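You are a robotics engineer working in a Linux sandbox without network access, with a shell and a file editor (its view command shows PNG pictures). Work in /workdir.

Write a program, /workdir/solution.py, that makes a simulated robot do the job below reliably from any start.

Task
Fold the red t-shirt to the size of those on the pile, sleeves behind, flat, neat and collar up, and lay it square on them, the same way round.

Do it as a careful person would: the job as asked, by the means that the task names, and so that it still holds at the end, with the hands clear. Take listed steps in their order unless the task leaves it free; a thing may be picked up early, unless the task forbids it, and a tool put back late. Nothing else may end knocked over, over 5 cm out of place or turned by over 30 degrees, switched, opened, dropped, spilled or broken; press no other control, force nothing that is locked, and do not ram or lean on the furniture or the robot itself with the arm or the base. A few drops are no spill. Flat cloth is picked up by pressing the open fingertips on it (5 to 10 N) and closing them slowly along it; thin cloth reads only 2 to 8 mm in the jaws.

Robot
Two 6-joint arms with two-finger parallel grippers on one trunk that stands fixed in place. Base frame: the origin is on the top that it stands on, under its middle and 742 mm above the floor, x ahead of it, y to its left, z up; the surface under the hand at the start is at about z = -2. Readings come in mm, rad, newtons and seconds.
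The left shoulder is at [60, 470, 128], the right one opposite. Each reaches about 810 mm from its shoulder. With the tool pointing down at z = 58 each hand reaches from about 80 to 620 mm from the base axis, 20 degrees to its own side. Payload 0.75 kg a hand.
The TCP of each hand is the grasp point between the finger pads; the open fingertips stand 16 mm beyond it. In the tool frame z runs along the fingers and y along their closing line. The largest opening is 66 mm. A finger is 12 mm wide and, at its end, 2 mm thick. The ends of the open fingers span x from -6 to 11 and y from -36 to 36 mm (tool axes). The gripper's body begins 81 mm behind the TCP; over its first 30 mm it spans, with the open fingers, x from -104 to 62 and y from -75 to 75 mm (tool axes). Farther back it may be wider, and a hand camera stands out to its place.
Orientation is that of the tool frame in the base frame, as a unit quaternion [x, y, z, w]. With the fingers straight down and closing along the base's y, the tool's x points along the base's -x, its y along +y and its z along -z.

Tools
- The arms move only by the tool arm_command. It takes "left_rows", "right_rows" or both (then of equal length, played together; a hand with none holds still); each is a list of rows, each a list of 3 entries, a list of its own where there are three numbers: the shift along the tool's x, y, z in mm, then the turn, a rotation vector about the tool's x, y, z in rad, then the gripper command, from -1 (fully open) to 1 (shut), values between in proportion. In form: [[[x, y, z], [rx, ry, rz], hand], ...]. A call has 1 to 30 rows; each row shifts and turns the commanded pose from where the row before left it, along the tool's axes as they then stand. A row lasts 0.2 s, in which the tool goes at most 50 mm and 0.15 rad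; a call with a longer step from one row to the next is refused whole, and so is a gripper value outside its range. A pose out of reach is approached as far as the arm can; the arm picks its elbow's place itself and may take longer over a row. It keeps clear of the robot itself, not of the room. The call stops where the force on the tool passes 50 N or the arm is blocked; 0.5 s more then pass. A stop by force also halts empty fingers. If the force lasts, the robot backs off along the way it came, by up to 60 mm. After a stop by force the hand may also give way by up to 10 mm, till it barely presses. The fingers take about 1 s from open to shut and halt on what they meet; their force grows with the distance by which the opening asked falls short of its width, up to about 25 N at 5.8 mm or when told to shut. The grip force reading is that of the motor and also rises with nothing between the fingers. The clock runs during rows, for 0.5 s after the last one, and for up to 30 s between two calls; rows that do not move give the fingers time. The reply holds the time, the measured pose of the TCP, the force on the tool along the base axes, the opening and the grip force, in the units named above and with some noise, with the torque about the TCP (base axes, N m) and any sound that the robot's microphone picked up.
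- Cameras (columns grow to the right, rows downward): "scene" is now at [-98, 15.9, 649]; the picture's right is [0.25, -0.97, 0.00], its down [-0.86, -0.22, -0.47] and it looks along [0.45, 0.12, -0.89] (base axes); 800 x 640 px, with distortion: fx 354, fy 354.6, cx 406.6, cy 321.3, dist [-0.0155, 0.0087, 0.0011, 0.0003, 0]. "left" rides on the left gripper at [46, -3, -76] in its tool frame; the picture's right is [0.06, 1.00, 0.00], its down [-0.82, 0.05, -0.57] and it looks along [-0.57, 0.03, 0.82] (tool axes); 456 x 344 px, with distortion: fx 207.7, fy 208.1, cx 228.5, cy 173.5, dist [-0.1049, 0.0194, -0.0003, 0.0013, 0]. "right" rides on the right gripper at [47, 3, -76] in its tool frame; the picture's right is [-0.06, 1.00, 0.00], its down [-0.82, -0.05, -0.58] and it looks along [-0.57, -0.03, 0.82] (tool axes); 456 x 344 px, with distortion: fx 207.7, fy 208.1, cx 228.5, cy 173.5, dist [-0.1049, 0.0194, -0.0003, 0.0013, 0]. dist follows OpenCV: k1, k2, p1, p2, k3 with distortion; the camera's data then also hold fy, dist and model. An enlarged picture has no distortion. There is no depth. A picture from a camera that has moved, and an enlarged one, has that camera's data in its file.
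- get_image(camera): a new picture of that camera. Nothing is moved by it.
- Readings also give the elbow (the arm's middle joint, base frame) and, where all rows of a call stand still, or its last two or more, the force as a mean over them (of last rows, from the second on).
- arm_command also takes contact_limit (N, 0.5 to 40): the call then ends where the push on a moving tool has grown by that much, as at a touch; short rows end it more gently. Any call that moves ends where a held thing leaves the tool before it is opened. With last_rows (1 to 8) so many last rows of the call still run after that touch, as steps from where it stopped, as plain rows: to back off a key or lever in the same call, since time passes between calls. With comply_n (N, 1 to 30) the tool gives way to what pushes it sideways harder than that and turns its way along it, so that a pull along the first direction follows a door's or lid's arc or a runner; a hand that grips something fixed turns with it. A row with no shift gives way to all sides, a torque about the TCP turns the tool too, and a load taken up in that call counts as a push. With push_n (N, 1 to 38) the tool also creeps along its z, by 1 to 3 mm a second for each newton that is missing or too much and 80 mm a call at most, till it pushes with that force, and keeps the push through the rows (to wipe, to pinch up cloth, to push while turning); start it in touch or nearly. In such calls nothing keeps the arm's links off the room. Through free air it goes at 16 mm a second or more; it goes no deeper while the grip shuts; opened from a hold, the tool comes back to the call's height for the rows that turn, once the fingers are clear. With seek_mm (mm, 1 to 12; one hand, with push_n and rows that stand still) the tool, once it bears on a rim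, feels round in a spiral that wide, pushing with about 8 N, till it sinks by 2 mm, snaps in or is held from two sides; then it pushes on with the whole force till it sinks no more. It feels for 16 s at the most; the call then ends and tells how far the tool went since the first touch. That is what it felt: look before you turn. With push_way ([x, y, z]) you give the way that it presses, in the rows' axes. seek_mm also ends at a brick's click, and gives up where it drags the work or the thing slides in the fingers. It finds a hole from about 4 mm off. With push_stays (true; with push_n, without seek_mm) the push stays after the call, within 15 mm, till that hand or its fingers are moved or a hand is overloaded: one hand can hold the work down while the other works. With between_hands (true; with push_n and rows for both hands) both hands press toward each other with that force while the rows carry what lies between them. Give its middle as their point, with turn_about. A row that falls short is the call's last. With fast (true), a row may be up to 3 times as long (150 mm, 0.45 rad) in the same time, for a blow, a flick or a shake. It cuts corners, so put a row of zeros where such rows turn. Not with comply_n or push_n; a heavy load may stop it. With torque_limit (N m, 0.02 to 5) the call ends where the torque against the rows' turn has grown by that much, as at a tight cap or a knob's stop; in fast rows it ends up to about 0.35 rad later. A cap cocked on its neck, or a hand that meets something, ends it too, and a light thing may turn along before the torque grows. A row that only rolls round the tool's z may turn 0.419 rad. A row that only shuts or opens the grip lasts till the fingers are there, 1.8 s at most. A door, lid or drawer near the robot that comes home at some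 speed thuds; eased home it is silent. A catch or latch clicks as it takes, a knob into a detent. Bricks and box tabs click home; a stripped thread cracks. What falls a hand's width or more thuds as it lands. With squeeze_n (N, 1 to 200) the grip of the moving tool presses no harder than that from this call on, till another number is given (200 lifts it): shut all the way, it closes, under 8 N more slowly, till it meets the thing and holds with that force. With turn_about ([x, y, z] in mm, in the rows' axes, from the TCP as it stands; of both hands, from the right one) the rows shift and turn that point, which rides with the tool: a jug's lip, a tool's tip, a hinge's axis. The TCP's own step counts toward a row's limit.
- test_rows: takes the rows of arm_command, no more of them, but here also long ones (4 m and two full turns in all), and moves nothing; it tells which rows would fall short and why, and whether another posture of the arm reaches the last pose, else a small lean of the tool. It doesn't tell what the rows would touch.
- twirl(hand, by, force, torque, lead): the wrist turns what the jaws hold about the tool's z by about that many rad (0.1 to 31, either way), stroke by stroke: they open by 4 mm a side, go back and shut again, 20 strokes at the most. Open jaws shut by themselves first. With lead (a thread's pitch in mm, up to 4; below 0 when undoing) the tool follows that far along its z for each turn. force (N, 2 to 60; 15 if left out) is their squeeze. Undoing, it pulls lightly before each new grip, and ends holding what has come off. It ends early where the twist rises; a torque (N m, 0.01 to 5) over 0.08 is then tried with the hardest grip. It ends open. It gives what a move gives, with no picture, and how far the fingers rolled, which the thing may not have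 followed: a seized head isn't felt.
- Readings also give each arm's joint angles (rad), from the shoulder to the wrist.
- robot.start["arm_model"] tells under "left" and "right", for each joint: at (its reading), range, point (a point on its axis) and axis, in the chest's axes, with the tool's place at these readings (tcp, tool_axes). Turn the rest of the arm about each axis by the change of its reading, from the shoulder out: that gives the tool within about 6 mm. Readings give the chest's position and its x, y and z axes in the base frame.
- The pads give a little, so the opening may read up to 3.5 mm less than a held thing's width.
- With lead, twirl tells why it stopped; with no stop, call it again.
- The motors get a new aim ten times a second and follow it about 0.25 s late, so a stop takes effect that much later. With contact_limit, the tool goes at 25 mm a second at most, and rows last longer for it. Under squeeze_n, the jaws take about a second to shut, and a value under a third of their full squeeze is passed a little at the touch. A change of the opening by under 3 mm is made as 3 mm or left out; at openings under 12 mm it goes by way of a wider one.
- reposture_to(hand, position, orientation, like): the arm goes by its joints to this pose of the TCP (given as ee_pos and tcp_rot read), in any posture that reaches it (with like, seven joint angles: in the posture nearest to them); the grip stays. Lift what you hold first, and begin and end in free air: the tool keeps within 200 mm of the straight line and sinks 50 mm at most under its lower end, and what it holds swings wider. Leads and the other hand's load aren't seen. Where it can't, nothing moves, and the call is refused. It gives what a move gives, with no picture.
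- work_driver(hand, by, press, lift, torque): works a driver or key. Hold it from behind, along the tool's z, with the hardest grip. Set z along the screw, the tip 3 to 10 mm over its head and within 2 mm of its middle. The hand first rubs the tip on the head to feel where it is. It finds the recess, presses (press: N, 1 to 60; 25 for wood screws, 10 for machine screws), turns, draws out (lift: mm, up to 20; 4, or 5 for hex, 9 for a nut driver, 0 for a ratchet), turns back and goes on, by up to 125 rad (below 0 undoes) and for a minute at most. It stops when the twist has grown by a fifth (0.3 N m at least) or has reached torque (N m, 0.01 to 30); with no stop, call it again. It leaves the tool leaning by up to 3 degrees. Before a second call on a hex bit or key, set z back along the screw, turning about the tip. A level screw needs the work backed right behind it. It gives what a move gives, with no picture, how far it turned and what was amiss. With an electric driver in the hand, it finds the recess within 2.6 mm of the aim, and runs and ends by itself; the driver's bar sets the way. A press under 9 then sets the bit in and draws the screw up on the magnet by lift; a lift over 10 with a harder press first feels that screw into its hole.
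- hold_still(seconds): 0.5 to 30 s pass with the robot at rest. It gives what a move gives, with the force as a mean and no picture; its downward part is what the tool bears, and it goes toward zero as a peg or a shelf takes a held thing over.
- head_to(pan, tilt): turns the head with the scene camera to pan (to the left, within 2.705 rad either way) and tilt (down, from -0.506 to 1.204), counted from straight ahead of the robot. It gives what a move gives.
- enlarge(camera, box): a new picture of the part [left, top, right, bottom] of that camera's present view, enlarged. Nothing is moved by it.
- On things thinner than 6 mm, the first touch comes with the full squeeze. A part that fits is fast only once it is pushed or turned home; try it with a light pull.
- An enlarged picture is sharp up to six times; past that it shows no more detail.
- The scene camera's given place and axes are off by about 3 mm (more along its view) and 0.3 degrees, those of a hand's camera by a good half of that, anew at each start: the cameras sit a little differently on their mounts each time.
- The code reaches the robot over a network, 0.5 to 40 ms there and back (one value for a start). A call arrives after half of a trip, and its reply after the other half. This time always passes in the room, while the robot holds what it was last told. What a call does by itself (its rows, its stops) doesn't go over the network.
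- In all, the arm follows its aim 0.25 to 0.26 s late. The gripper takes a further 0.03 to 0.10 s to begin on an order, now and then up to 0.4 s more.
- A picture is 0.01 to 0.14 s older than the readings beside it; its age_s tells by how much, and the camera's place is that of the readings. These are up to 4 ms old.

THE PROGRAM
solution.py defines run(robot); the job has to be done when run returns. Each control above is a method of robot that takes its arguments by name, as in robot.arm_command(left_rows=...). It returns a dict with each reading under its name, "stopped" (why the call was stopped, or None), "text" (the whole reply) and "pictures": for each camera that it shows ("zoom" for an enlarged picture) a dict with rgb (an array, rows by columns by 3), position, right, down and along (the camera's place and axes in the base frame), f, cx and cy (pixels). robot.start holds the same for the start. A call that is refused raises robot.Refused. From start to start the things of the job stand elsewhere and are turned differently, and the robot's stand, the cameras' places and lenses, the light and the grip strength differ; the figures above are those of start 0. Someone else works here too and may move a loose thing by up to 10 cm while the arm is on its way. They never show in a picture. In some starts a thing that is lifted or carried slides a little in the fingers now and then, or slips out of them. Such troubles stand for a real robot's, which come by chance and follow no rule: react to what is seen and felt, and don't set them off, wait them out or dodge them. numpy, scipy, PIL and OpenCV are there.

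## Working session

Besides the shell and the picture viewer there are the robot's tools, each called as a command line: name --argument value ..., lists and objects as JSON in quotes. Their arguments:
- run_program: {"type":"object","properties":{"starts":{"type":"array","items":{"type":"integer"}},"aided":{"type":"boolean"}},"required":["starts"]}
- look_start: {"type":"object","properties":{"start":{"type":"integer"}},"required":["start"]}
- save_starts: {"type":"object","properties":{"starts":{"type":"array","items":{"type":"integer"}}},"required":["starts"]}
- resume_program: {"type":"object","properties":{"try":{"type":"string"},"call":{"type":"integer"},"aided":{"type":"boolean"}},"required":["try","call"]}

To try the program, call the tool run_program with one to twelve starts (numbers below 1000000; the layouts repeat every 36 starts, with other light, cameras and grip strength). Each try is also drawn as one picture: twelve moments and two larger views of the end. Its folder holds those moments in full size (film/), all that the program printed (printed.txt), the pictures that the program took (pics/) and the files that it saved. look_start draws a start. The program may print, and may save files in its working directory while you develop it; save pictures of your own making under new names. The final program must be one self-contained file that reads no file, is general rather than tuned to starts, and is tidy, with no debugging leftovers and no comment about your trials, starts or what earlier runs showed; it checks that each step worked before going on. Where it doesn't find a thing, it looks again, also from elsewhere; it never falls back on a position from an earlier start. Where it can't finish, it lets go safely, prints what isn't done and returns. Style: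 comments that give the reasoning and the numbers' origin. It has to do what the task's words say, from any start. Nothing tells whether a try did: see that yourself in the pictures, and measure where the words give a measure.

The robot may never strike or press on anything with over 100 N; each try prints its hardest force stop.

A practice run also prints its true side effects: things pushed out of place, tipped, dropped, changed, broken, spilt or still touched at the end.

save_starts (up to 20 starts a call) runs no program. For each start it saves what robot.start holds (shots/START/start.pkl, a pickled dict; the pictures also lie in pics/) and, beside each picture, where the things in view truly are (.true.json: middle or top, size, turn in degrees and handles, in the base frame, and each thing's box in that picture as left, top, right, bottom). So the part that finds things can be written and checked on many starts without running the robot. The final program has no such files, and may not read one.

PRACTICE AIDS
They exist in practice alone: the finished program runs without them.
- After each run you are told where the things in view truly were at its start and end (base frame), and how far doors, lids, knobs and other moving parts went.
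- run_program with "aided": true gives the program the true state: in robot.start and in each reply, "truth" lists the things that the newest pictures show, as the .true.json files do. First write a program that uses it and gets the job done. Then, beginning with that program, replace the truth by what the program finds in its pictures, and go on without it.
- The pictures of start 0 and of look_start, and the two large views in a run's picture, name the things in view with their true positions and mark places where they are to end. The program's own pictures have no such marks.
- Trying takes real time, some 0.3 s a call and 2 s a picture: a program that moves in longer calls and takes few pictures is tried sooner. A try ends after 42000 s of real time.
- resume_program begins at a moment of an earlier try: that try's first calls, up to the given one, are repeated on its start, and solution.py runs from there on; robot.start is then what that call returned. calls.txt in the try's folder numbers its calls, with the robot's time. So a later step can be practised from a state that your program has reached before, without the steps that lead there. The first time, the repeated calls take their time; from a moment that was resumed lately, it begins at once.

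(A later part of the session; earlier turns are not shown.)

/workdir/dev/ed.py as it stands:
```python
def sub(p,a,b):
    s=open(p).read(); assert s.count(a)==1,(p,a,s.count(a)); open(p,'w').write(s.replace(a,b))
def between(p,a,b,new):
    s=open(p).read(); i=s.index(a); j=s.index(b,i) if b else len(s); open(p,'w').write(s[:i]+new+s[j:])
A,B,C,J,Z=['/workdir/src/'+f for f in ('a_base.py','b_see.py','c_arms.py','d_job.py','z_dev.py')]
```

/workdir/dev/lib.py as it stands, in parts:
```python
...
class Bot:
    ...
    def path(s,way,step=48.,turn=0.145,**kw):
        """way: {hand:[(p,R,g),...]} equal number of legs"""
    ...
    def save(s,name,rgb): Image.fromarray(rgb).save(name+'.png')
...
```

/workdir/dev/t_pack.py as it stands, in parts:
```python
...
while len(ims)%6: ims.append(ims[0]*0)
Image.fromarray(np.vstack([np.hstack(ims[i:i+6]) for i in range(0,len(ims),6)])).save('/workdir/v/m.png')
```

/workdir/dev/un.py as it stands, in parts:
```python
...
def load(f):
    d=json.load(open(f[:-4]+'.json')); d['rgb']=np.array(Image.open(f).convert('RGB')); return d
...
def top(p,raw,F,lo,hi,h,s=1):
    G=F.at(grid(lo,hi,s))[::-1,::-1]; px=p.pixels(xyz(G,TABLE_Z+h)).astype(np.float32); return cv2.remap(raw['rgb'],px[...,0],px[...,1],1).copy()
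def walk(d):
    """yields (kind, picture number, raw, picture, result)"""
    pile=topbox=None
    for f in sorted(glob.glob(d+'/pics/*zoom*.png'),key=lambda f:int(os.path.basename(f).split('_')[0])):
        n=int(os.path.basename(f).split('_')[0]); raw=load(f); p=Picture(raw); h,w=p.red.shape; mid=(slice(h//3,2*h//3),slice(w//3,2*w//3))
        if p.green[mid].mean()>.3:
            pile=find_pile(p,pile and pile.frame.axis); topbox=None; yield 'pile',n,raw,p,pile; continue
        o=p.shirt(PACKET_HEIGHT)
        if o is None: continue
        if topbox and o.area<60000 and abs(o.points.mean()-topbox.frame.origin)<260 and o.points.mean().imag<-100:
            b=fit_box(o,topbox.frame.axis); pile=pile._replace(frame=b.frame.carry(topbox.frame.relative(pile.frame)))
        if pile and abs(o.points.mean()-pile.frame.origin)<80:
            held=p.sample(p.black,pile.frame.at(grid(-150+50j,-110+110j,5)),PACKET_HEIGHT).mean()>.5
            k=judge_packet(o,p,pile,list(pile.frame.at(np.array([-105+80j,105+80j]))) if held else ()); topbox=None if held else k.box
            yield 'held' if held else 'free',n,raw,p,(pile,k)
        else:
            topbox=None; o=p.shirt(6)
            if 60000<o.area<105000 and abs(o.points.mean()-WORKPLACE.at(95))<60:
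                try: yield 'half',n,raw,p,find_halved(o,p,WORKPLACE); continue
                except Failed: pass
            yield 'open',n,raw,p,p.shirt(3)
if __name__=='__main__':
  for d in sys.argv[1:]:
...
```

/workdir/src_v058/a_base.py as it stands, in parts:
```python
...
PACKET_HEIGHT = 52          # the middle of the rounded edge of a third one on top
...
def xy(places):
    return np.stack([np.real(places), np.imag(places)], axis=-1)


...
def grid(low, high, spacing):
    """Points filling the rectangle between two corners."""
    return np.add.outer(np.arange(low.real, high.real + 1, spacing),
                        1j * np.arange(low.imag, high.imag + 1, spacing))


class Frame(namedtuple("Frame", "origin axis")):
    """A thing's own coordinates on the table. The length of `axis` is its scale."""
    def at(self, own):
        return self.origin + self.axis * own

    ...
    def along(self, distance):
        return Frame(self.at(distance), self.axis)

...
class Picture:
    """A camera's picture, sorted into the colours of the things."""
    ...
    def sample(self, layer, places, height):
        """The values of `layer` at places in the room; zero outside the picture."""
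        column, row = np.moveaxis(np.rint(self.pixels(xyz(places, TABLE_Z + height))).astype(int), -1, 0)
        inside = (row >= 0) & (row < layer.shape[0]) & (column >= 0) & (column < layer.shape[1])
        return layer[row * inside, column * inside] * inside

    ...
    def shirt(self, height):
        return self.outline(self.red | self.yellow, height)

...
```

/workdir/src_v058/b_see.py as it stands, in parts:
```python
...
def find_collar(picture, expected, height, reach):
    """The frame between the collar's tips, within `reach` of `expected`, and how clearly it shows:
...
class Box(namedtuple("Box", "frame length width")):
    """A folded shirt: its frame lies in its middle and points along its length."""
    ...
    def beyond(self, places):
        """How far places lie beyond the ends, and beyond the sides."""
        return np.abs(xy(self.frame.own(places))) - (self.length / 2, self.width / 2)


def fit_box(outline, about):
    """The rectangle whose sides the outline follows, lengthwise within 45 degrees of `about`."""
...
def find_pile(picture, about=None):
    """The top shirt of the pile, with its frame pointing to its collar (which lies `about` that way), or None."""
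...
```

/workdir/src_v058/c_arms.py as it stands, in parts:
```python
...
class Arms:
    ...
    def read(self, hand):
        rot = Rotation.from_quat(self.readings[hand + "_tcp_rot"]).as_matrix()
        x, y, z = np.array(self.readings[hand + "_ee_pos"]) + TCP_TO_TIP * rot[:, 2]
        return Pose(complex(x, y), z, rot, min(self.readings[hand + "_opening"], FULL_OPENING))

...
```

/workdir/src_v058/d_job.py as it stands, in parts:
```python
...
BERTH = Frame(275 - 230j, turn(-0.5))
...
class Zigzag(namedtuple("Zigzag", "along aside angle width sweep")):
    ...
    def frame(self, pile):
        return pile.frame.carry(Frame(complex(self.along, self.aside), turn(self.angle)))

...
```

```bash
cd /workdir && for d in runs/046_start* runs/053_start*; do l=$(grep "PACK free" $d/log.txt | tail -1 | cut -c1-260); [ -n "$l" ] && echo "${d##*start} $l"; done; python3 - <<'E'
import pickle,glob
f=sorted(glob.glob('/workdir/runs/053_start118/t*.pkl'))[-1]
raw,t,T=pickle.load(open(f,'rb'))
for q in T: print(q)
E
```

```text
101 PACK free t25 (-0,0) -0 215x195 col -4 [-6, 7, 7, 1, -1, 0, 6, 6] L29 W52 E28 A53 B0 J15 S27 C14 V20 | mean 8 top 27 (95,28)35 (89,-13)36 (19,50)32 (22,15)46 (104,-12)40 None
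104 PACK free t23 (-2,-1) -0 215x189 col -20 [-11, 1, 9, -1, -4, -2, 1, 4] L2 W53 E45 A51 B0 J15 S25 C71 V19 | mean 10 top 30 (91,4)38 (98,-31)38 (1,57)36 (41,-19)51 (96,-15)51 green (1,-1)
107 PACK free t14 (-9,-2) 1 222x186 col 8 [-6, -5, 8, 10, 10, 6, -1, 13] L22 W91 E52 A57 B0 J45 S43 C29 V39 | mean 10 top 33 (99,23)34 (67,13)34 (15,44)31 (33,-37)40 (97,2)38 green (8,-8)
108 PACK free t15 (-5,6) -0 232x180 col -14 [0, 5, -7, -8, 5, -4, 5, 7] L41 W0 E30 A35 B0 J59 S48 C50 V35 | mean 11 top 38 (96,22)40 (58,29)38 (-10,28)33 (64,20)55 (106,-0)44 None
109 PACK free t16 (3,0) 2 220x181 col 6 [-1, 6, -1, -1, -4, 3, 1, 3] L37 W11 E23 A28 B0 J22 S40 C21 V40 | mean 8 top 30 (78,12)35 (100,-16)35 (41,58)34 (32,-23)43 (99,3)42 green (2,-5)
111 PACK free t13 (-7,-0) 0 209x196 col 6 [-9, -9, 6, -3, 2, 6, -2, 7] L12 W50 E37 A35 B0 J16 S50 C21 V15 | mean 10 top 36 (111,31)37 (104,-44)37 (12,25)33 (70,13)43 (95,-1)57 green (10,-1)
112 PACK free t20 (5,2) 1 217x187 col 5 [4, 11, 0, -2, -2, -4, 1, 9] L38 W37 E46 A31 B0 J29 S28 C19 V24 | mean 9 top 31 (109,49)32 (101,-14)33 (30,44)29 (55,-3)46 (107,5)51 green (9,-5)
113 PACK free t24 (5,-0) -0 222x188 col 0 [3, 12, 2, -1, -3, 0, 1, 3] L47 W20 E48 A35 B0 J11 S32 C1 V112 | mean 10 top 30 (84,1)41 (85,-28)37 (47,38)37 (57,-15)54 (115,-10)36 green (5,-9)
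114 PACK free t16 (3,3) 1 219x197 col -15 [-9, 12, 6, -2, -2, -1, 8, 14] L44 W80 E55 A84 B0 J19 S36 C54 V18 | mean 9 top 28 (89,36)39 (105,-24)38 (39,62)36 (31,1)50 (105,-12)47 green (-1,-0)
118 PACK free t18 (4,5) 1 228x190 col 6 [6, 16, -3, -4, -4, -8, 3, 13] L50 W41 E66 A44 B0 J40 S38 C20 V63 | mean 10 top 33 (93,16)41 (82,40)38 (25,56)32 (49,4)46 (110,8)52 green (3,3)
119 PACK free t18 (6,-0) -1 226x189 col -18 [0, 8, 11, -2, 2, -5, 1, 8] L40 W75 E43 A50 B0 J29 S48 C64 V12 | mean 8 top 27 (109,54)34 (115,-41)36 (26,64)32 (37,-35)42 (91,-20)51 green (-2,-1)
120 PACK free t14 (-5,-0) -2 210x194 col -3 [-11, -4, 9, 1, 8, -2, 11, 3] L15 W83 E45 A37 B0 J24 S26 C10 V22 | mean 9 top 32 (98,29)36 (98,-22)36 (4,51)31 (23,-6)50 (93,-15)46 green (6,-0)
121 PACK free t18 (0,-9) 4 218x194 col -21 [-5, 10, 12, 10, 0, -1, -10, 2] L40 W54 E47 A60 B0 J41 S38 C75 V28 | mean 9 top 32 (76,24)40 (93,-32)41 (-12,43)38 (26,15)51 (100,-26)49 green (0,-2)
123 PACK free t23 (-3,-0) 0 218x190 col 3 [-9, 10, 4, -3, 1, 7, 0, 3] L67 W27 E40 A75 B0 J15 S30 C12 V27 | mean 9 top 33 (89,20)41 (97,-30)40 (17,46)36 (15,-25)51 (100,8)53 green (1,5)
{'name': 'red t-shirt', 'centre': [355.0, -225.0, 48.0], 'corners': [[250.0, -165.0, 56.0], [286.0, -327.0, 55.0], [473.0, -297.0, 46.0], [431.0, -116.0, 42.0]], 'top_z': 71.0, 'own_corners': [[447.0, -206.0, 41.0], [432.0, -184.0, 38.0], [373.0, -179.0, 32.0], [406.0, -226.0, 46.0]], 'lies_open': 0.27, 'neck': [466.0, -211.0, 52.0]}
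{'name': 'blue washing tub', 'centre': [504.0, 533.0, 32.0], 'size': [270.0, 220.0, 70.0], 'yaw': -10.0, 'tilt': 0, 'foot_top_z': [-3.0, 67.0]}
{'name': 'folded green t-shirt', 'centre': [361.0, -235.0, 24.0], 'corners': [[238.0, -190.0, 26.0], [261.0, -321.0, 25.0], [460.0, -311.0, 31.0], [435.0, -131.0, 16.0]], 'top_z': 38.0}
```

```bash
cd /workdir && python3 - <<'E'
exec(open('dev/ed.py').read())
p='/workdir/dev/un.py'
sub(p,"""        if p.green[mid].mean()>.3:
            pile=find_pile(p,pile and pile.frame.axis); topbox=None; yield 'pile',n,raw,p,pile; continue""",
"""        if p.green[mid].mean()>.3 and p.red[mid].mean()<.2:
            q=find_pile(p)
            if q is None: continue
            pile=find_pile(p,BERTH.axis) if abs(q.frame.origin-BERTH.origin)<45 else q; topbox=None; npile=n; yield 'pile',n,raw,p,pile; continue""")
sub(p,"""            held=p.sample(p.black,pile.frame.at(grid(-150+50j,-110+110j,5)),PACKET_HEIGHT).mean()>.5""","""            held=n-npile<=11""")
E
for r in 054 058; do python3 dev/un.py runs/${r}_start* > /tmp/un$r.txt & done; wait; grep -c held /tmp/un054.txt /tmp/un058.txt; cat /tmp/un054.txt /tmp/un058.txt | grep -v " pile " | awk '/==/{s=$2} /half/{h=$0} /held/{l=$0;n++;p=1} /free/&&p{print s, "|", h, "| n="n, l, "|", $0; p=0; n=0}' | cut -c1-220
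```

```text
/tmp/un054.txt:75
/tmp/un058.txt:73
304 | 386 half (216,6) lead 12 | n=3 437 held 204x188 col -5 [-5, 4, 5, 4, -7, -1, 4, 8] J62 | 445 free 212x196 col 1 [-10, 3, 2, 4, -11, -8, 7, 14] W72 E58
306 | 132 half (206,-4) lead 26 | n=40 214 held 204x191 col -0 [-2, 9, 11, 6, 3, 5, 4, -3] L56 W61 S71 V71 | 223 free 211x199 col 7 [-2, 5, 10, 9, 0, 0, 2, -1] 
307 | 130 half (216,7) lead 15 | n=3 185 held 216x175 col 8 [2, 7, 0, -9, 3, 7, 0, 3] L59 | 194 free 215x189 col 0 [0, 16, 2, -7, -2, -2, -1, 10] L57 E65 A65
308 | 130 half (213,-7) lead 30 | n=5 211 held 210x183 col 21 [-7, -1, 7, 0, 2, 11, 4, -4] C78 | 220 free 230x186 col 12 [-7, 6, 2, -1, -2, 8, 4, -2] J57
309 | 101 half (219,0) lead 12 | n=4 173 held 220x181 col 5 [1, 7, -4, 0, -4, 6, -1, 0]  | 183 free 228x197 col -3 [7, 11, 0, 3, -2, -4, 4, 9] 
310 | 280 half (216,8) lead 21 | n=1 305 held 219x178 col -2 [-4, -2, 8, 1, 12, 8, -8, -3]  | 314 free 215x187 col 1 [-5, -4, 9, 0, 5, -7, 1, 3] 
311 | 145 half (210,-1) lead 34 | n=6 240 held 220x184 col -4 [-1, 10, 5, -7, 0, 3, -4, 2]  | 249 free 226x191 col -2 [-6, 4, 7, -8, -3, 10, -6, 1] L57 A58
312 | 136 half (209,-9) lead 36 | n=2 176 held 228x176 col -6 [4, 2, 9, -1, 5, 3, -5, 6] W58 | 186 free 231x177 col -2 [7, 2, 6, 0, 4, 2, -11, -8] 
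313 | 141 half (208,-11) lead 29 | n=3 196 held 214x176 col 0 [0, 6, 8, 0, -2, 4, -2, 3]  | 206 free 216x179 col 0 [-4, 2, 6, -1, -7, 0, -7, 1] 
314 | 202 half (216,-5) lead 11 | n=4 268 held 203x182 col -6 [0, 5, 1, 7, -2, 4, 4, -2] B80 J81 S57 V75 | 277 free 236x192 col 1 [7, 9, 0, 8, 4, -5, 3, 4] J147
314 | 494 half (212,1) lead 23 | n=1 518 held 204x188 col 10 [-15, -12, 16, 8, 14, 16, -1, 0] W62 E66 J59 | 526 free 214x192 col 3 [-4, -6, 15, 9, 11, 12, 0, -3] W63 E62
315 | 108 half (216,-2) lead 20 | n=3 165 held 211x185 col 5 [2, 2, 0, 2, 0, -1, 2, -2]  | 175 free 218x194 col 9 [6, 8, 1, 3, -5, -11, 3, 6] 
316 | 317 half (204,-7) lead 34 | n=8 342 held 216x174 col 11 [-5, -9, 3, -4, 4, 2, -2, -7]  | 351 free 208x186 col 0 [-8, -3, 11, 5, 4, -6, -6, -7] 
317 | 116 half (213,-8) lead 14 | n=2 155 held 225x173 col -1 [4, 7, -3, -9, 8, 2, -6, -6] L62 | 165 free 226x179 col 3 [13, 12, -3, -6, 5, 0, -7, -5] L73
318 | 175 half (212,5) lead 27 | n=1 201 held 212x175 col -5 [-1, 8, -4, -15, 0, 4, 14, 1] E60 | 210 free 214x185 col 12 [13, 5, -6, -15, -5, -5, 17, 9] E68
319 | 206 half (213,-1) lead 30 | n=4 273 held 223x180 col -1 [-4, 9, 7, 1, 7, 1, 1, -4] L65 S67 | 282 free 221x187 col 13 [0, 9, 5, -1, 2, -3, 3, 2] 
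320 | 118 half (209,-5) lead 22 | n=2 161 held 201x170 col -11 [1, 7, 1, -1, -11, -12, -3, -2]  | 171 free 217x178 col -7 [2, 10, 3, 2, -7, -6, -3, 1] 
321 | 150 half (215,10) lead 24 | n=2 190 held 218x179 col -0 [-2, 3, 1, 1, 9, 4, -5, 1]  | 199 free 219x185 col 7 [5, 5, 1, 0, 5, -3, -4, 5] 
322 | 418 half (204,31) lead 35 | n=14 527 held 228x177 col -5 [5, 6, 5, -11, 15, -5, -11, 6] L88 E62 A83 V79 | 535 free 230x182 col -24 [9, 3, 3, -10, 12, 2, 2, 5] L83 C89
323 | 119 half (207,2) lead 30 | n=4 188 held 206x167 col 4 [-10, -8, -8, -8, 2, -3, -7, -3]  | 197 free 219x176 col 13 [0, -13, -10, -8, 0, 1, -4, 5] 
324 | 110 half (215,-3) lead 22 | n=6 208 held 218x180 col -4 [-8, -3, -3, -3, 12, 0, -7, 8] A57 | 217 free 214x194 col -6 [-15, -11, 0, -3, 9, 0, -5, 19] W73 E74 A95
324 | 476 half (216,-4) lead 18 | n=2 514 held 215x176 col -18 [10, 16, 4, 12, -12, -4, -7, -2] E64 C68 | 522 free 209x186 col -10 [2, 8, 5, 14, -14, -10, -7, -2] E55
325 | 345 half (210,-1) lead 28 | n=10 397 held 214x172 col -4 [5, 8, -7, -6, 6, 6, -2, -5] L55 S68 | 405 free 222x177 col 4 [14, 11, -10, -8, 0, 4, -1, -4] L71 E55
326 | 632 half (208,-6) lead 30 | n=16 670 held 218x173 col -13 [-5, 7, -2, -8, 12, 7, 1, -4] L74 S69 | 678 free 224x177 col -11 [-1, 6, -4, -7, 7, 6, 0, -6] 
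347 | 113 half (216,0) lead 19 | n=2 152 held 211x178 col -7 [4, 15, 5, 7, -5, -7, -6, -6] E59 | 162 free 211x181 col -8 [5, 4, 4, 7, -7, -15, -5, -4] E60 J71
```

```bash
cd /workdir && cat > dev/collect.py <<'E'
"""collect.py RUNS... : all held / free packet pictures -> /workdir/dev/db/<run>_<start>_<n>_<kind>.pkl (raw, pile)"""
import sys,pickle,re
runs=sys.argv[1:]; sys.argv=sys.argv[:1]
exec(open('/workdir/dev/un.py').read().split("if __name__")[0])
os.makedirs('/workdir/dev/db',exist_ok=True)
for r in runs:
  for d in sorted(glob.glob(f'/workdir/runs/{r}_start*')):
    s=d.split('start')[-1]
    if os.path.exists(d+'/log.txt'):
        prev=None
        for l in open(d+'/log.txt'):
            m=re.match(r'PACK (\w*) t(\d+)',l)
            if not m: continue
            kind=m[1] or 'held'
            if kind=='free' and prev=='free': continue
            prev=kind
            raw=pickle.load(open(f'{d}/t{m[2]}.pkl','rb'))[0]; pl=pickle.load(open(f'{d}/p{m[2]}.pkl','rb'))
            pickle.dump((raw,pl),open(f'/workdir/dev/db/{r}_{s}_{int(m[2]):03d}_{kind}.pkl','wb'))
    else:
        prev=None
        for kind,n,raw,p,res in walk(d):
            if kind=='held' or (kind=='free' and prev=='held'):
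                pile=res[0]; pickle.dump((raw,tuple(pile.frame)+tuple(pile[1:])),open(f'/workdir/dev/db/{r}_{s}_{n:03d}_{kind}.pkl','wb'))
            prev=kind
E
(python3 dev/collect.py 046 054 & python3 dev/collect.py 053 058; wait); ls dev/db | sed 's/.*_//' | sort | uniq -c
cat > dev/dbl.py <<'E'
import sys,pickle
exec(open('/workdir/dev/un.py').read().split("if __name__")[0])
def each(pat):
    for f in sorted(glob.glob(f'/workdir/dev/db/{pat}.pkl')):
        raw,pl=pickle.load(open(f,'rb')); p=Picture(raw); yield os.path.basename(f)[:-4],raw,p,p.shirt(PACKET_HEIGHT),Box(Frame(*pl[:2]),*pl[2:])
def sheet(ims,cols,out='/workdir/v/m.png'):
    ims=ims+[np.zeros_like(ims[0])]*(-len(ims)%cols)
    Image.fromarray(np.vstack([np.hstack(ims[i:i+cols]) for i in range(0,len(ims),cols)])).save(out)
def label(im,t,y=12): cv2.putText(im,t,(2,y),0,.42,(0,0,0),3); cv2.putText(im,t,(2,y),0,.42,(255,255,255),1)
E
python3 - <<'E'
exec(open('/workdir/dev/dbl.py').read())
ims=[]
for tag,raw,p,o,pile in each('*free'):
    im=top(p,raw,pile.frame,-135-115j,135+115j,PACKET_HEIGHT,1.05); label(im,tag[4:11]); ims.append(im)
sheet(ims,8); print(len(ims))
E
```

```text
     39 free.pkl
    247 held.pkl
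39
```

View /workdir/v/m.png

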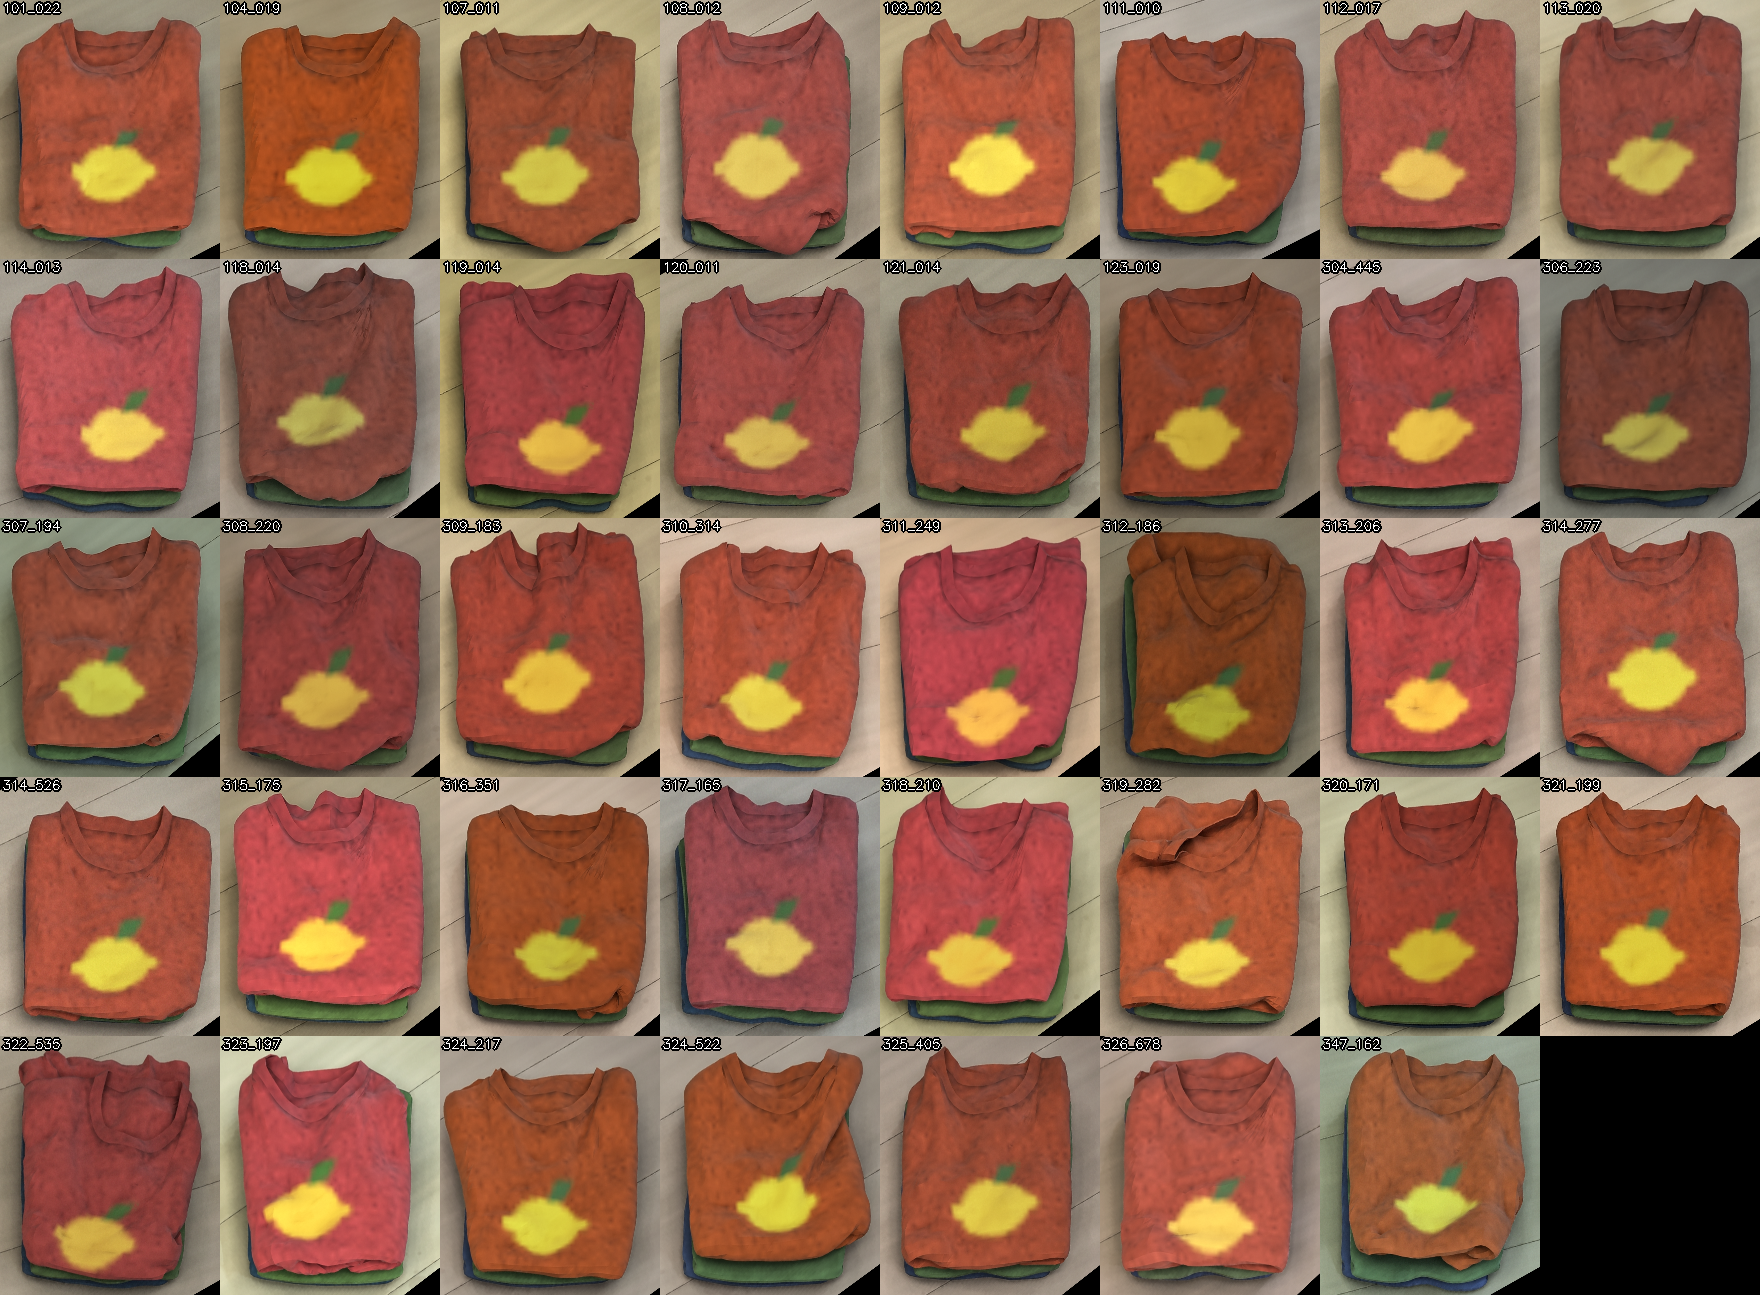

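```bash
cd /workdir && cat > dev/t_g.py <<'E'
exec(open('/workdir/dev/dbl.py').read())
ims=[]
for tag,raw,p,o,pile in each(sys.argv[1]):
    box=fit_box(o,pile.frame.axis)
    collar,cl=find_collar(p,box.frame.along(box.length/2),PACKET_HEIGHT+8,36+60j); c=box.frame.own(collar.origin)
    own=box.frame.own(o.points); bey=box.beyond(o.points).max(axis=1)
    inward=-bey[own.real<box.length/2-40].min()
    hull=cv2.convexHull(xy(own).astype(np.float32)); dep=np.array([cv2.pointPolygonTest(hull,(q.real,q.imag),True) for q in own])
    notch=dep[own.real<box.length/2-35].max()
    corner=complex(box.length,box.width)/2
    G=grid(-corner,corner,1.5); P=box.frame.at(G)
    cloth=cv2.erode(p.red.astype(np.uint8),np.ones((9,9)))
    L=p.sample(p.light,P,PACKET_HEIGHT+8).astype(np.float32); M=p.sample(cloth,P,PACKET_HEIGHT+8)>0
    L=cv2.GaussianBlur(L,(0,0),1.0)
    cls=cv2.medianBlur(np.clip(L*255,0,255).astype(np.uint8),21)/255.
    dark=(1-L/cls)*M
    inner=(G.real>-box.length/2+25)
    body=M&inner&~((G.real>c.real-75)&(abs(G.imag-c.imag)<72))
    lem=G[p.sample(p.yellow,P,PACKET_HEIGHT+8)>0]
    print(tag,f'col {c.real-box.length/2:4.0f},{c.imag:4.0f} cl {cl:.3f} in {inward:3.0f} notch {notch:3.0f} dark',*[f'{2.25*(dark[M&inner]>t).sum():5.0f}' for t in (.15,.25,.35)],'body',*[f'{2.25*(dark[body]>t).sum():5.0f}' for t in (.1,.15)],'lemon',c2(lem.mean()),f'{2.25*len(lem):.0f}')
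    im=np.repeat(np.clip(255-dark*800,0,255).astype(np.uint8)[::-1,::-1,None],3,2); im=cv2.resize(im,(170,200)); label(im,tag[4:11]); ims.append(im)
sheet(ims,10)
E
python3 dev/t_g.py '*free'
```

```text
046_101_022_free col   -3,   5 cl 0.079 in  11 notch   5 dark   333    18     0 body   142    27 lemon (-49,-2) 3778
046_104_019_free col    6,  -8 cl 0.090 in  11 notch   5 dark   335    11     0 body    97     7 lemon (-51,3) 4066
046_107_011_free col    4,   9 cl 0.067 in  21 notch   7 dark   171    22     7 body   160    52 lemon (-44,8) 4131
046_108_012_free col   11,  -6 cl 0.084 in  25 notch   7 dark   416   108    38 body   250   153 lemon (-38,8) 4178
046_109_012_free col    1,  -1 cl 0.071 in  13 notch   7 dark   306    32     4 body    47     7 lemon (-45,0) 4122
046_111_010_free col    9,   6 cl 0.113 in  28 notch   2 dark   315    45    14 body   241    52 lemon (-54,19) 3362
053_112_017_free col    5,   6 cl 0.102 in   8 notch   3 dark   392    58    11 body    45     0 lemon (-57,7) 3269
053_113_020_free col   -6,   7 cl 0.061 in   9 notch   2 dark   405     2     0 body   344   137 lemon (-46,-0) 3726
053_114_013_free col   -2, -14 cl 0.080 in  15 notch   7 dark   416    34     0 body   151    18 lemon (-55,-12) 3352
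053_118_014_free col   -7,   9 cl 0.069 in  22 notch  11 dark   212    32    18 body   580    29 lemon (-41,6) 3701
053_119_014_free col  -18, -18 cl 0.130 in  17 notch   4 dark   587    34     0 body   259    68 lemon (-72,-9) 2972
053_120_011_free col   -3,  -2 cl 0.092 in   7 notch   5 dark   315    34     0 body   176    45 lemon (-56,4) 3197
053_121_014_free col    4, -21 cl 0.107 in  18 notch   6 dark   580    45     2 body   182    29 lemon (-50,-1) 3431
053_123_019_free col  -10,   2 cl 0.084 in  19 notch   4 dark   342    34     0 body   317   104 lemon (-51,13) 3944
054_304_445_free col    4,   1 cl 0.107 in  11 notch   6 dark   270    18     7 body   196    47 lemon (-55,3) 3463
054_306_223_free col   -9,   7 cl 0.069 in  11 notch   2 dark   392    29     0 body   274    34 lemon (-55,9) 3346
054_307_194_free col    6,   0 cl 0.108 in  19 notch   5 dark   277    50     4 body   326    16 lemon (-51,6) 3582
054_308_220_free col    1,  12 cl 0.111 in  19 notch   9 dark   448    45     0 body   302    56 lemon (-52,5) 3652
054_309_183_free col   -9,  -3 cl 0.082 in  18 notch   5 dark   567   178    36 body   346    81 lemon (-45,5) 4100
054_310_314_free col   -5,   1 cl 0.077 in  15 notch   8 dark   364    56     4 body   198    50 lemon (-60,7) 3380
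054_311_249_free col  -23,  -2 cl 0.073 in  26 notch   5 dark   430   115    34 body   389   169 lemon (-71,7) 3154
054_312_186_free col  -19,  -2 cl 0.081 in  14 notch   9 dark   855   178    14 body   682   160 lemon (-75,6) 3807
054_313_206_free col  -19,   0 cl 0.075 in  17 notch   4 dark   526   162    36 body   158    54 lemon (-64,10) 3386
054_314_277_free col    2,   1 cl 0.082 in  18 notch  12 dark   425    56     7 body   266    81 lemon (-36,1) 4304
054_314_526_free col   -1,   3 cl 0.118 in  15 notch   6 dark   443    63     0 body   130    18 lemon (-53,1) 3658
054_315_175_free col    5,   9 cl 0.108 in  10 notch   4 dark   308    20     0 body   130     9 lemon (-52,9) 3168
058_316_351_free col    7,   0 cl 0.122 in  12 notch   7 dark   230     2     0 body    72    16 lemon (-53,1) 3074
058_317_165_free col    5,   3 cl 0.131 in   7 notch   5 dark   416    86    11 body   135    20 lemon (-51,1) 3676
058_318_210_free col  -13,  12 cl 0.100 in  13 notch   3 dark   538    58     9 body   272   119 lemon (-66,7) 3087
058_319_282_free col  -15,  13 cl 0.083 in   8 notch   6 dark  1701  1102   709 body   130    22 lemon (-64,-0) 3305
058_320_171_free col   -4,  -7 cl 0.083 in  14 notch   4 dark   436    52     2 body   317    16 lemon (-60,4) 3148
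058_321_199_free col    5,   7 cl 0.102 in  10 notch   4 dark   241    18    11 body    81    36 lemon (-53,9) 3843
058_322_535_free col  -33, -24 cl 0.087 in  15 notch   6 dark   848   268    58 body   376   142 lemon (-82,12) 3274
058_323_197_free col    5,  13 cl 0.090 in  12 notch   6 dark   340    92    22 body    79     0 lemon (-49,19) 3355
058_324_217_free col    5,  -6 cl 0.105 in  18 notch   5 dark   344    22     2 body   238     2 lemon (-55,5) 3802
058_324_522_free col  -14, -10 cl 0.092 in  16 notch  22 dark   425    79    20 body   403   124 lemon (-50,1) 3760
058_325_405_free col   -3,   4 cl 0.100 in   8 notch   3 dark   218    47    14 body    92    36 lemon (-51,-8) 3951
058_326_678_free col  -14, -11 cl 0.141 in   6 notch   8 dark   648   198    29 body   178    72 lemon (-69,-4) 3670
058_347_162_free col    2,  -8 cl 0.105 in  16 notch  11 dark   432    61    18 body   299    20 lemon (-55,-1) 2990
```

View /workdir/v/m.png

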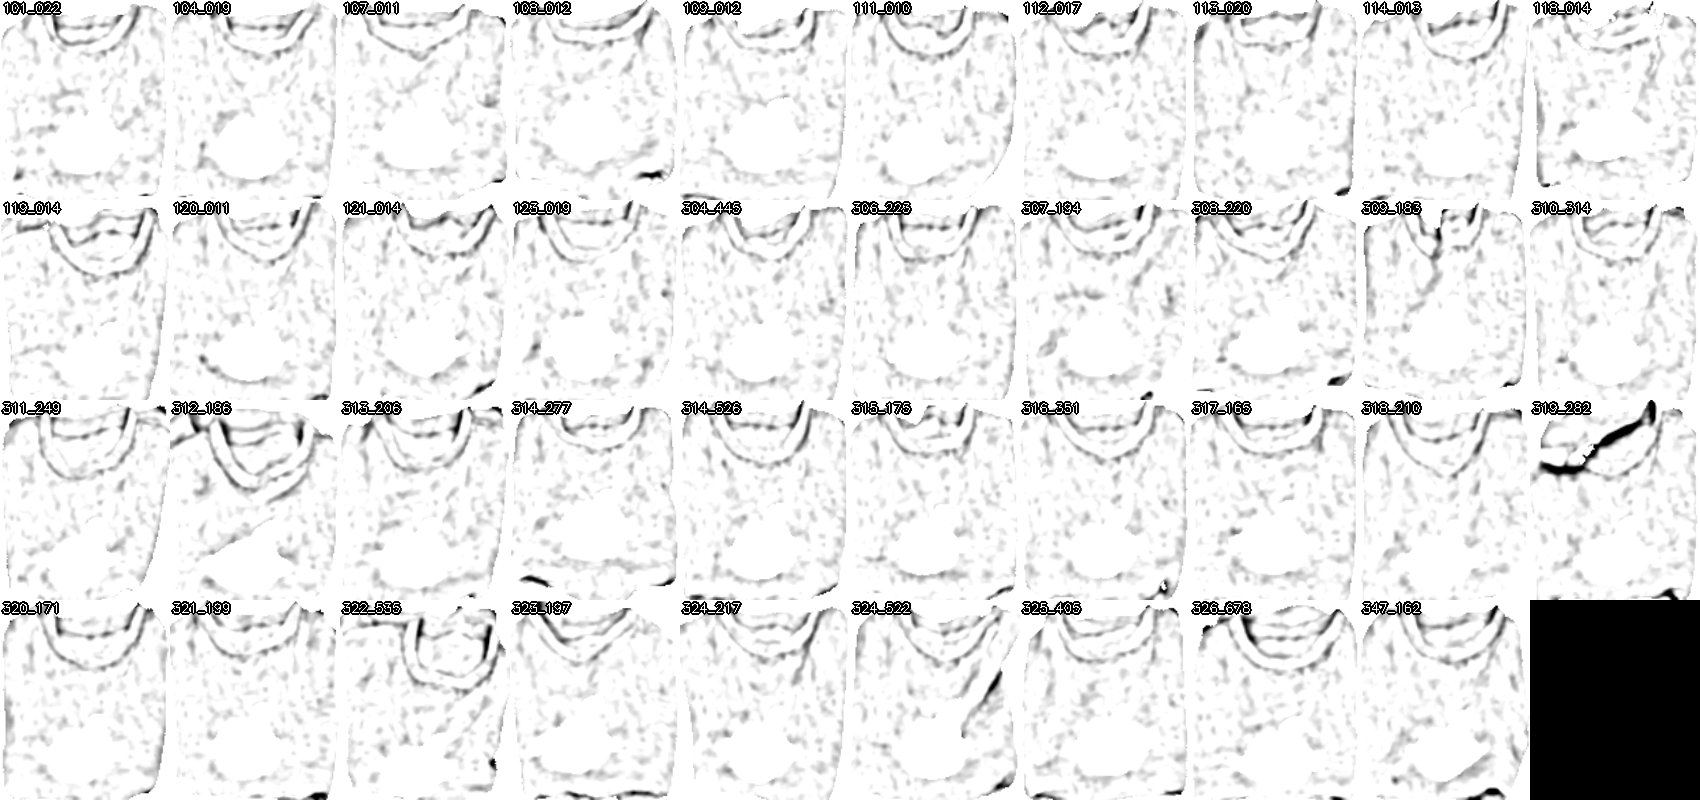

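```bash
cd /workdir && cat > dev/t_h.py <<'E'
exec(open('/workdir/dev/dbl.py').read())
names=[os.path.basename(f)[:-4] for f in sorted(glob.glob('/workdir/dev/db/*.pkl'))]
ims=[]
for a,b in zip(names,names[1:]):
  if not(a.endswith('held') and b.endswith('free')) or a[:3] in('046',): continue
  for tag,raw,p,o,pile in each(a):
    box=fit_box(o,pile.frame.axis)
    collar,cl=find_collar(p,box.frame.along(box.length/2),PACKET_HEIGHT+8,36+60j); c=box.frame.own(collar.origin)
    own=box.frame.own(o.points); bey=box.beyond(o.points).max(axis=1)
    held=pile.frame.at(np.array([-105+80j,105+80j])); far=np.abs(o.points[:,None]-held).min(axis=1)>95
    inward=-bey[(own.real<box.length/2-40)&far].min()
    hull=cv2.convexHull(xy(own).astype(np.float32)); dep=np.array([cv2.pointPolygonTest(hull,(q.real,q.imag),True) for q in own])
    notch=dep[(own.real<box.length/2-35)&far].max()
    im=top(p,raw,pile.frame,-135-115j,135+115j,PACKET_HEIGHT,1.1); label(im,tag[4:11]); label(im,f'c{c.real-box.length/2:.0f},{c.imag-7:.0f} in{inward:.0f} n{notch:.0f}',240); ims.append(im)
sheet(ims,9)
E
python3 dev/t_h.py
```

```text
(no output)
```

View /workdir/v/m.png

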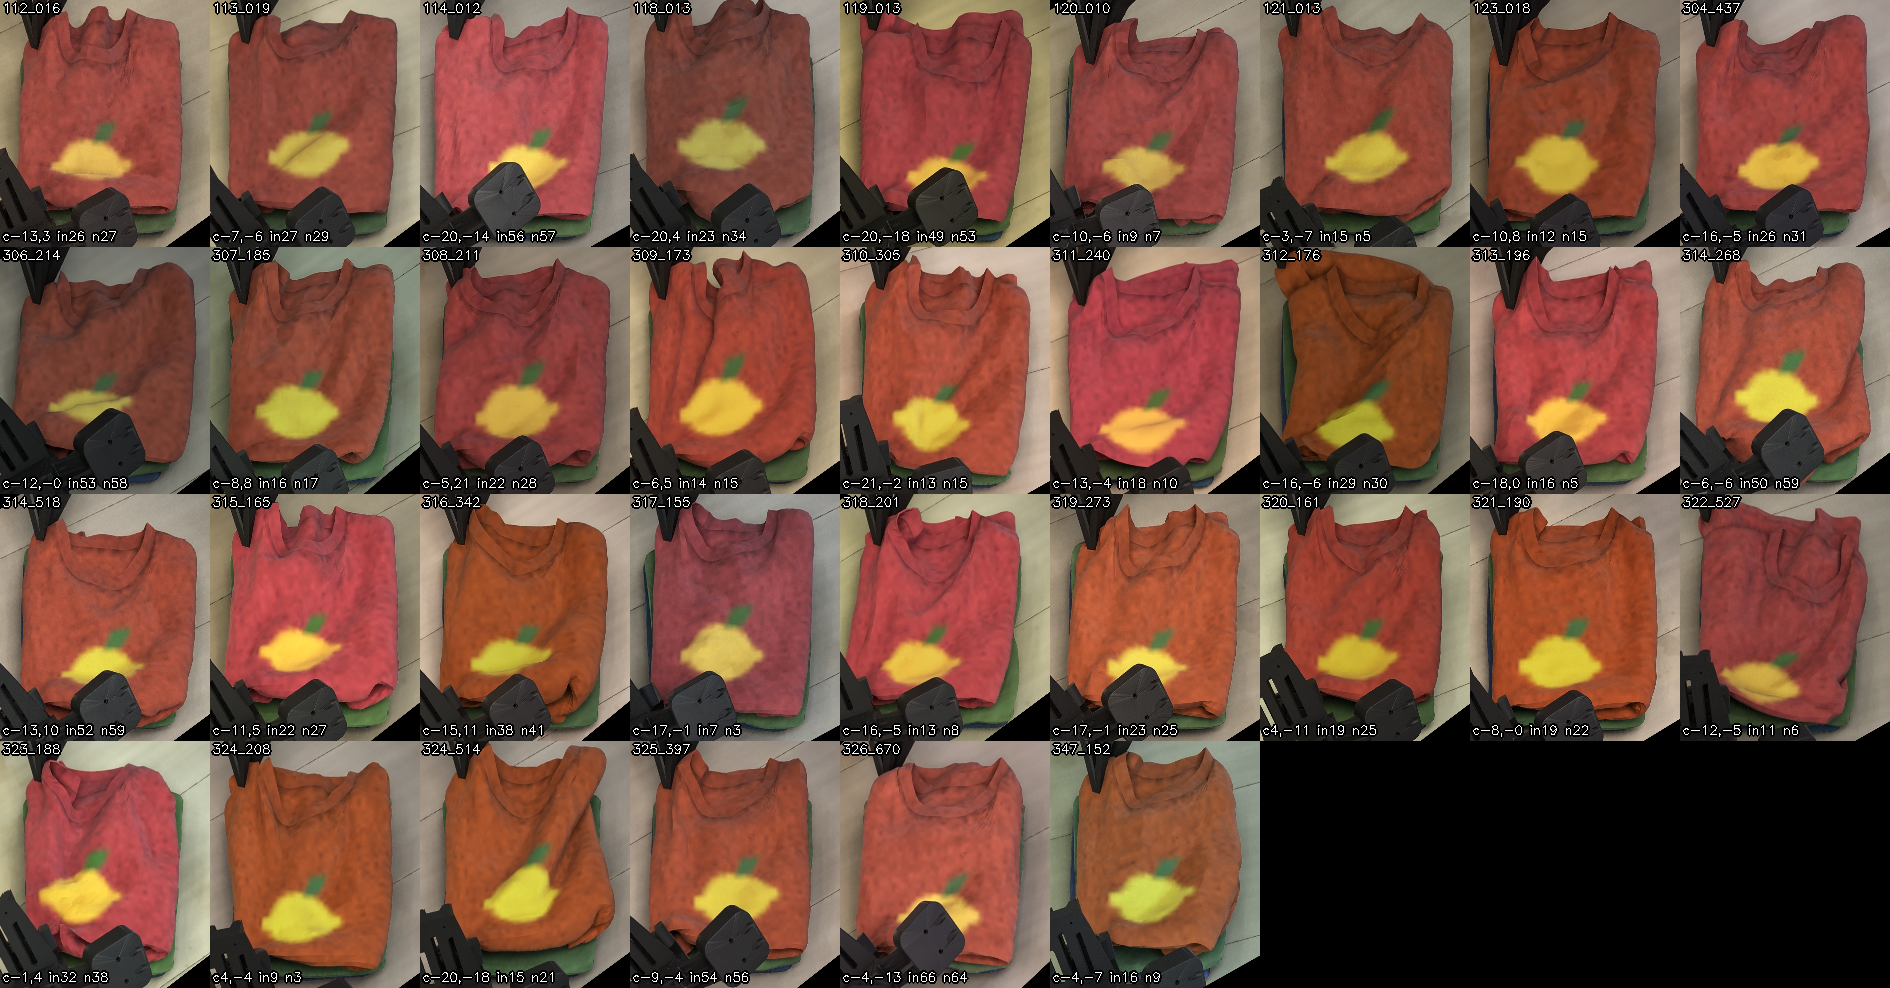

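```bash
cd /workdir && for s in 316 325 326; do grep Attempt runs/058_start$s/printed.txt; awk "/== $s/{p=1;print;next} /==/{p=0} p" /tmp/un058.txt | grep -v " pile \|free"; done
cat > dev/t_k.py <<'E'
exec(open('/workdir/dev/dbl.py').read())
out=[]
for tag,raw,p,o,pile in each(sys.argv[1]):
    box=fit_box(o,pile.frame.axis); own=box.frame.own(o.points)
    side=own[(own.imag<-0.3*box.width)&(abs(own.real)<0.38*box.length)]
    if len(side)<5: out.append((99,tag)); continue
    r=side.imag-np.polyval(np.polyfit(side.real,side.imag,1),side.real)
    out.append((round(np.ptp(r)),round(np.ptp(side.imag)),tag[4:11]))
print(sorted(out,reverse=True)[:int(sys.argv[2])], np.percentile([o[0] for o in out],[25,50,75,90]))
E
python3 dev/t_k.py '*free' 14 & python3 dev/t_k.py '058*held' 24; wait
```

```text
Attempt 1 failed: the shirt would not lie neatly: something sticks out.
== 316
115 half (213,-1) lead 19
142 held 199x173 col -7 [-18, -19, -3, -3, 31, 14, 2, -5] E123 A67 J167
157 held 215x178 col -6 [3, 6, -1, 1, 0, -1, 0, -1] J103 S63
171 held 221x179 col -13 [3, 9, 0, 3, 6, 2, 1, -1] L58 J101 S70
185 held 218x178 col -11 [2, 8, -4, -1, 2, 3, 2, -1] J121 S66
199 held 219x183 col -7 [1, 9, 3, 1, 1, 4, 1, -3] J113 S69
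213 held 223x179 col -9 [3, 14, -2, -2, 4, 5, 2, -3] L74 E56 J120 S74
227 held 222x181 col -12 [-2, 10, -2, -1, 5, 8, 1, -4] L73 J110 S76
239 half (215,6) lead 15
243 half (215,6) lead 15
317 half (204,-7) lead 34
342 held 216x174 col 11 [-5, -9, 3, -4, 4, 2, -2, -7] 
Attempt 1 failed: the shirt would not lie neatly: its length is wrong.
== 325
158 half (209,-7) lead 21
184 held 218x172 col 13 [1, 10, -1, -11, -4, 16, -4, 0] L103 E65 A82 S60
198 held 214x174 col 1 [3, 11, 3, -1, 1, 12, -10, -8] L94 S63
212 held 214x171 col 2 [3, 13, -5, -6, 6, 18, -2, -5] L123 E71
226 held 209x170 col 2 [5, 15, -3, -10, -1, 15, -5, -5] L118 E60 A62
240 held 212x179 col 4 [4, 13, 5, 0, 2, 17, -2, -7] L119 E69 A62
254 held 219x173 col -0 [6, 14, -7, -5, 3, 13, -2, -5] L107 E56 S61
268 held 223x175 col -1 [2, 9, -4, -6, 16, 18, 1, -5] L105 E71 S58 V57
345 half (210,-1) lead 28
369 held 211x175 col 11 [-4, -1, 3, -2, 11, 22, -6, -8] L84 E88
383 held 211x170 col 5 [2, 7, -6, -7, 4, 12, -4, -8] L75 S57
397 held 214x172 col -4 [5, 8, -7, -6, 6, 6, -2, -5] L55 S68
Attempt 1 failed: the hem did not come to lie at the shoulders.
Attempt 2 failed: the shirt would not lie neatly: its length is wrong.
Attempt 3 failed: the shirt would not lie neatly: something sticks out.
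== 326
127 half (201,26) lead 47
132 half (201,26) lead 47
136 half (201,26) lead 47
148 half (201,26) lead 47
224 half (219,-1) lead 11
250 held 246x170 col 7 [14, 38, -27, -26, -3, 7, 18, 9] L181 E152 A94 B80 S98 V69
264 held 242x166 col -1 [3, 27, -9, -14, -3, 6, 1, -7] L133 E110 A98 J135 S94 V67
278 held 254x174 col 12 [-2, 20, 6, -8, 10, 5, 2, -8] L123 E81 A88 S114 V63
292 held 250x166 col 14 [-1, 23, -5, -9, 11, 17, -2, -8] L159 E93 A96 J140 S84 V67
306 held 268x170 col 17 [2, 28, -1, -6, 6, 8, 0, -7] L146 E112 A103 S118 C63 V59
320 held 274x163 col 8 [-1, 27, -5, -8, 18, 11, -4, -11] L180 E108 A111 J61 S103 V81
334 held 269x165 col 1 [-6, 23, 2, -8, 14, 13, 0, -10] L148 E92 A118 J63 S95 V102
345 half (230,24) lead -13
349 half (230,24) lead -14
360 half (231,24) lead -14
410 half (216,-1) lead 15
433 held 230x161 col 7 [6, 16, -13, -25, -14, 2, 11, -4] L72 E101 A63 B120 J87 S80
447 held 209x158 col 7 [-11, -12, -4, -18, 18, 13, 4, -7] E73 A56 B89 J164 S60
461 held 213x167 col -1 [5, 13, -8, -3, -1, 0, -6, -6] J204 S58 V81
475 held 228x176 col -12 [5, 17, -4, 4, 7, 3, 0, -6] L97 E69 J107 S76 V81
489 held 238x183 col -12 [11, 29, -6, 4, 10, 7, 6, -4] L156 E115 A72 J97 S91
503 held 223x188 col -3 [2, 23, 3, 3, 7, 11, 5, -7] L137 E93 A84 J129 S95 V67
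517 held 208x161 col 11 [-3, 17, 4, -13, 7, 7, 9, -3] L97 E69 A79 B120 J285
528 half (221,16) lead -3
532 half (222,19) lead -5
543 half (220,16) lead -3
632 half (208,-6) lead 30
656 held 213x171 col -4 [3, 16, -18, -28, 3, -4, 19, 11] L75 E111 B80 S69
670 held 218x173 col -13 [-5, 7, -2, -8, 12, 7, 1, -4] L74 S69
[(24, 22, '324_522'), (20, 32, '111_010'), (20, 20, '312_186'), (20, 18, '322_535'), (16, 15, '347_162'), (12, 13, '323_197'), (9, 21, '307_194'), (9, 19, '123_019'), (9, 11, '108_012'), (9, 10, '118_014'), (8, 17, '119_014'), (8, 9, '308_220'), (7, 30, '311_249'), (7, 19, '313_206')] [ 4.   6.   8.5 16.8]
[(57, 57, '326_517'), (46, 45, '326_447'), (38, 41, '322_259'), (29, 34, '322_273'), (28, 29, '326_306'), (25, 25, '347_137'), (24, 28, '326_433'), (22, 20, '324_514'), (21, 27, '325_184'), (20, 19, '322_217'), (18, 22, '326_334'), (18, 16, '347_152'), (17, 25, '322_245'), (17, 18, '326_278'), (17, 17, '322_513'), (17, 16, '326_461'), (16, 25, '326_503'), (16, 16, '326_320'), (16, 15, '322_527'), (16, 15, '322_499'), (15, 17, '322_485'), (14, 17, '322_457'), (14, 15, '323_146'), (14, 13, '322_471')] [ 5.   7.  16.  21.8]
```

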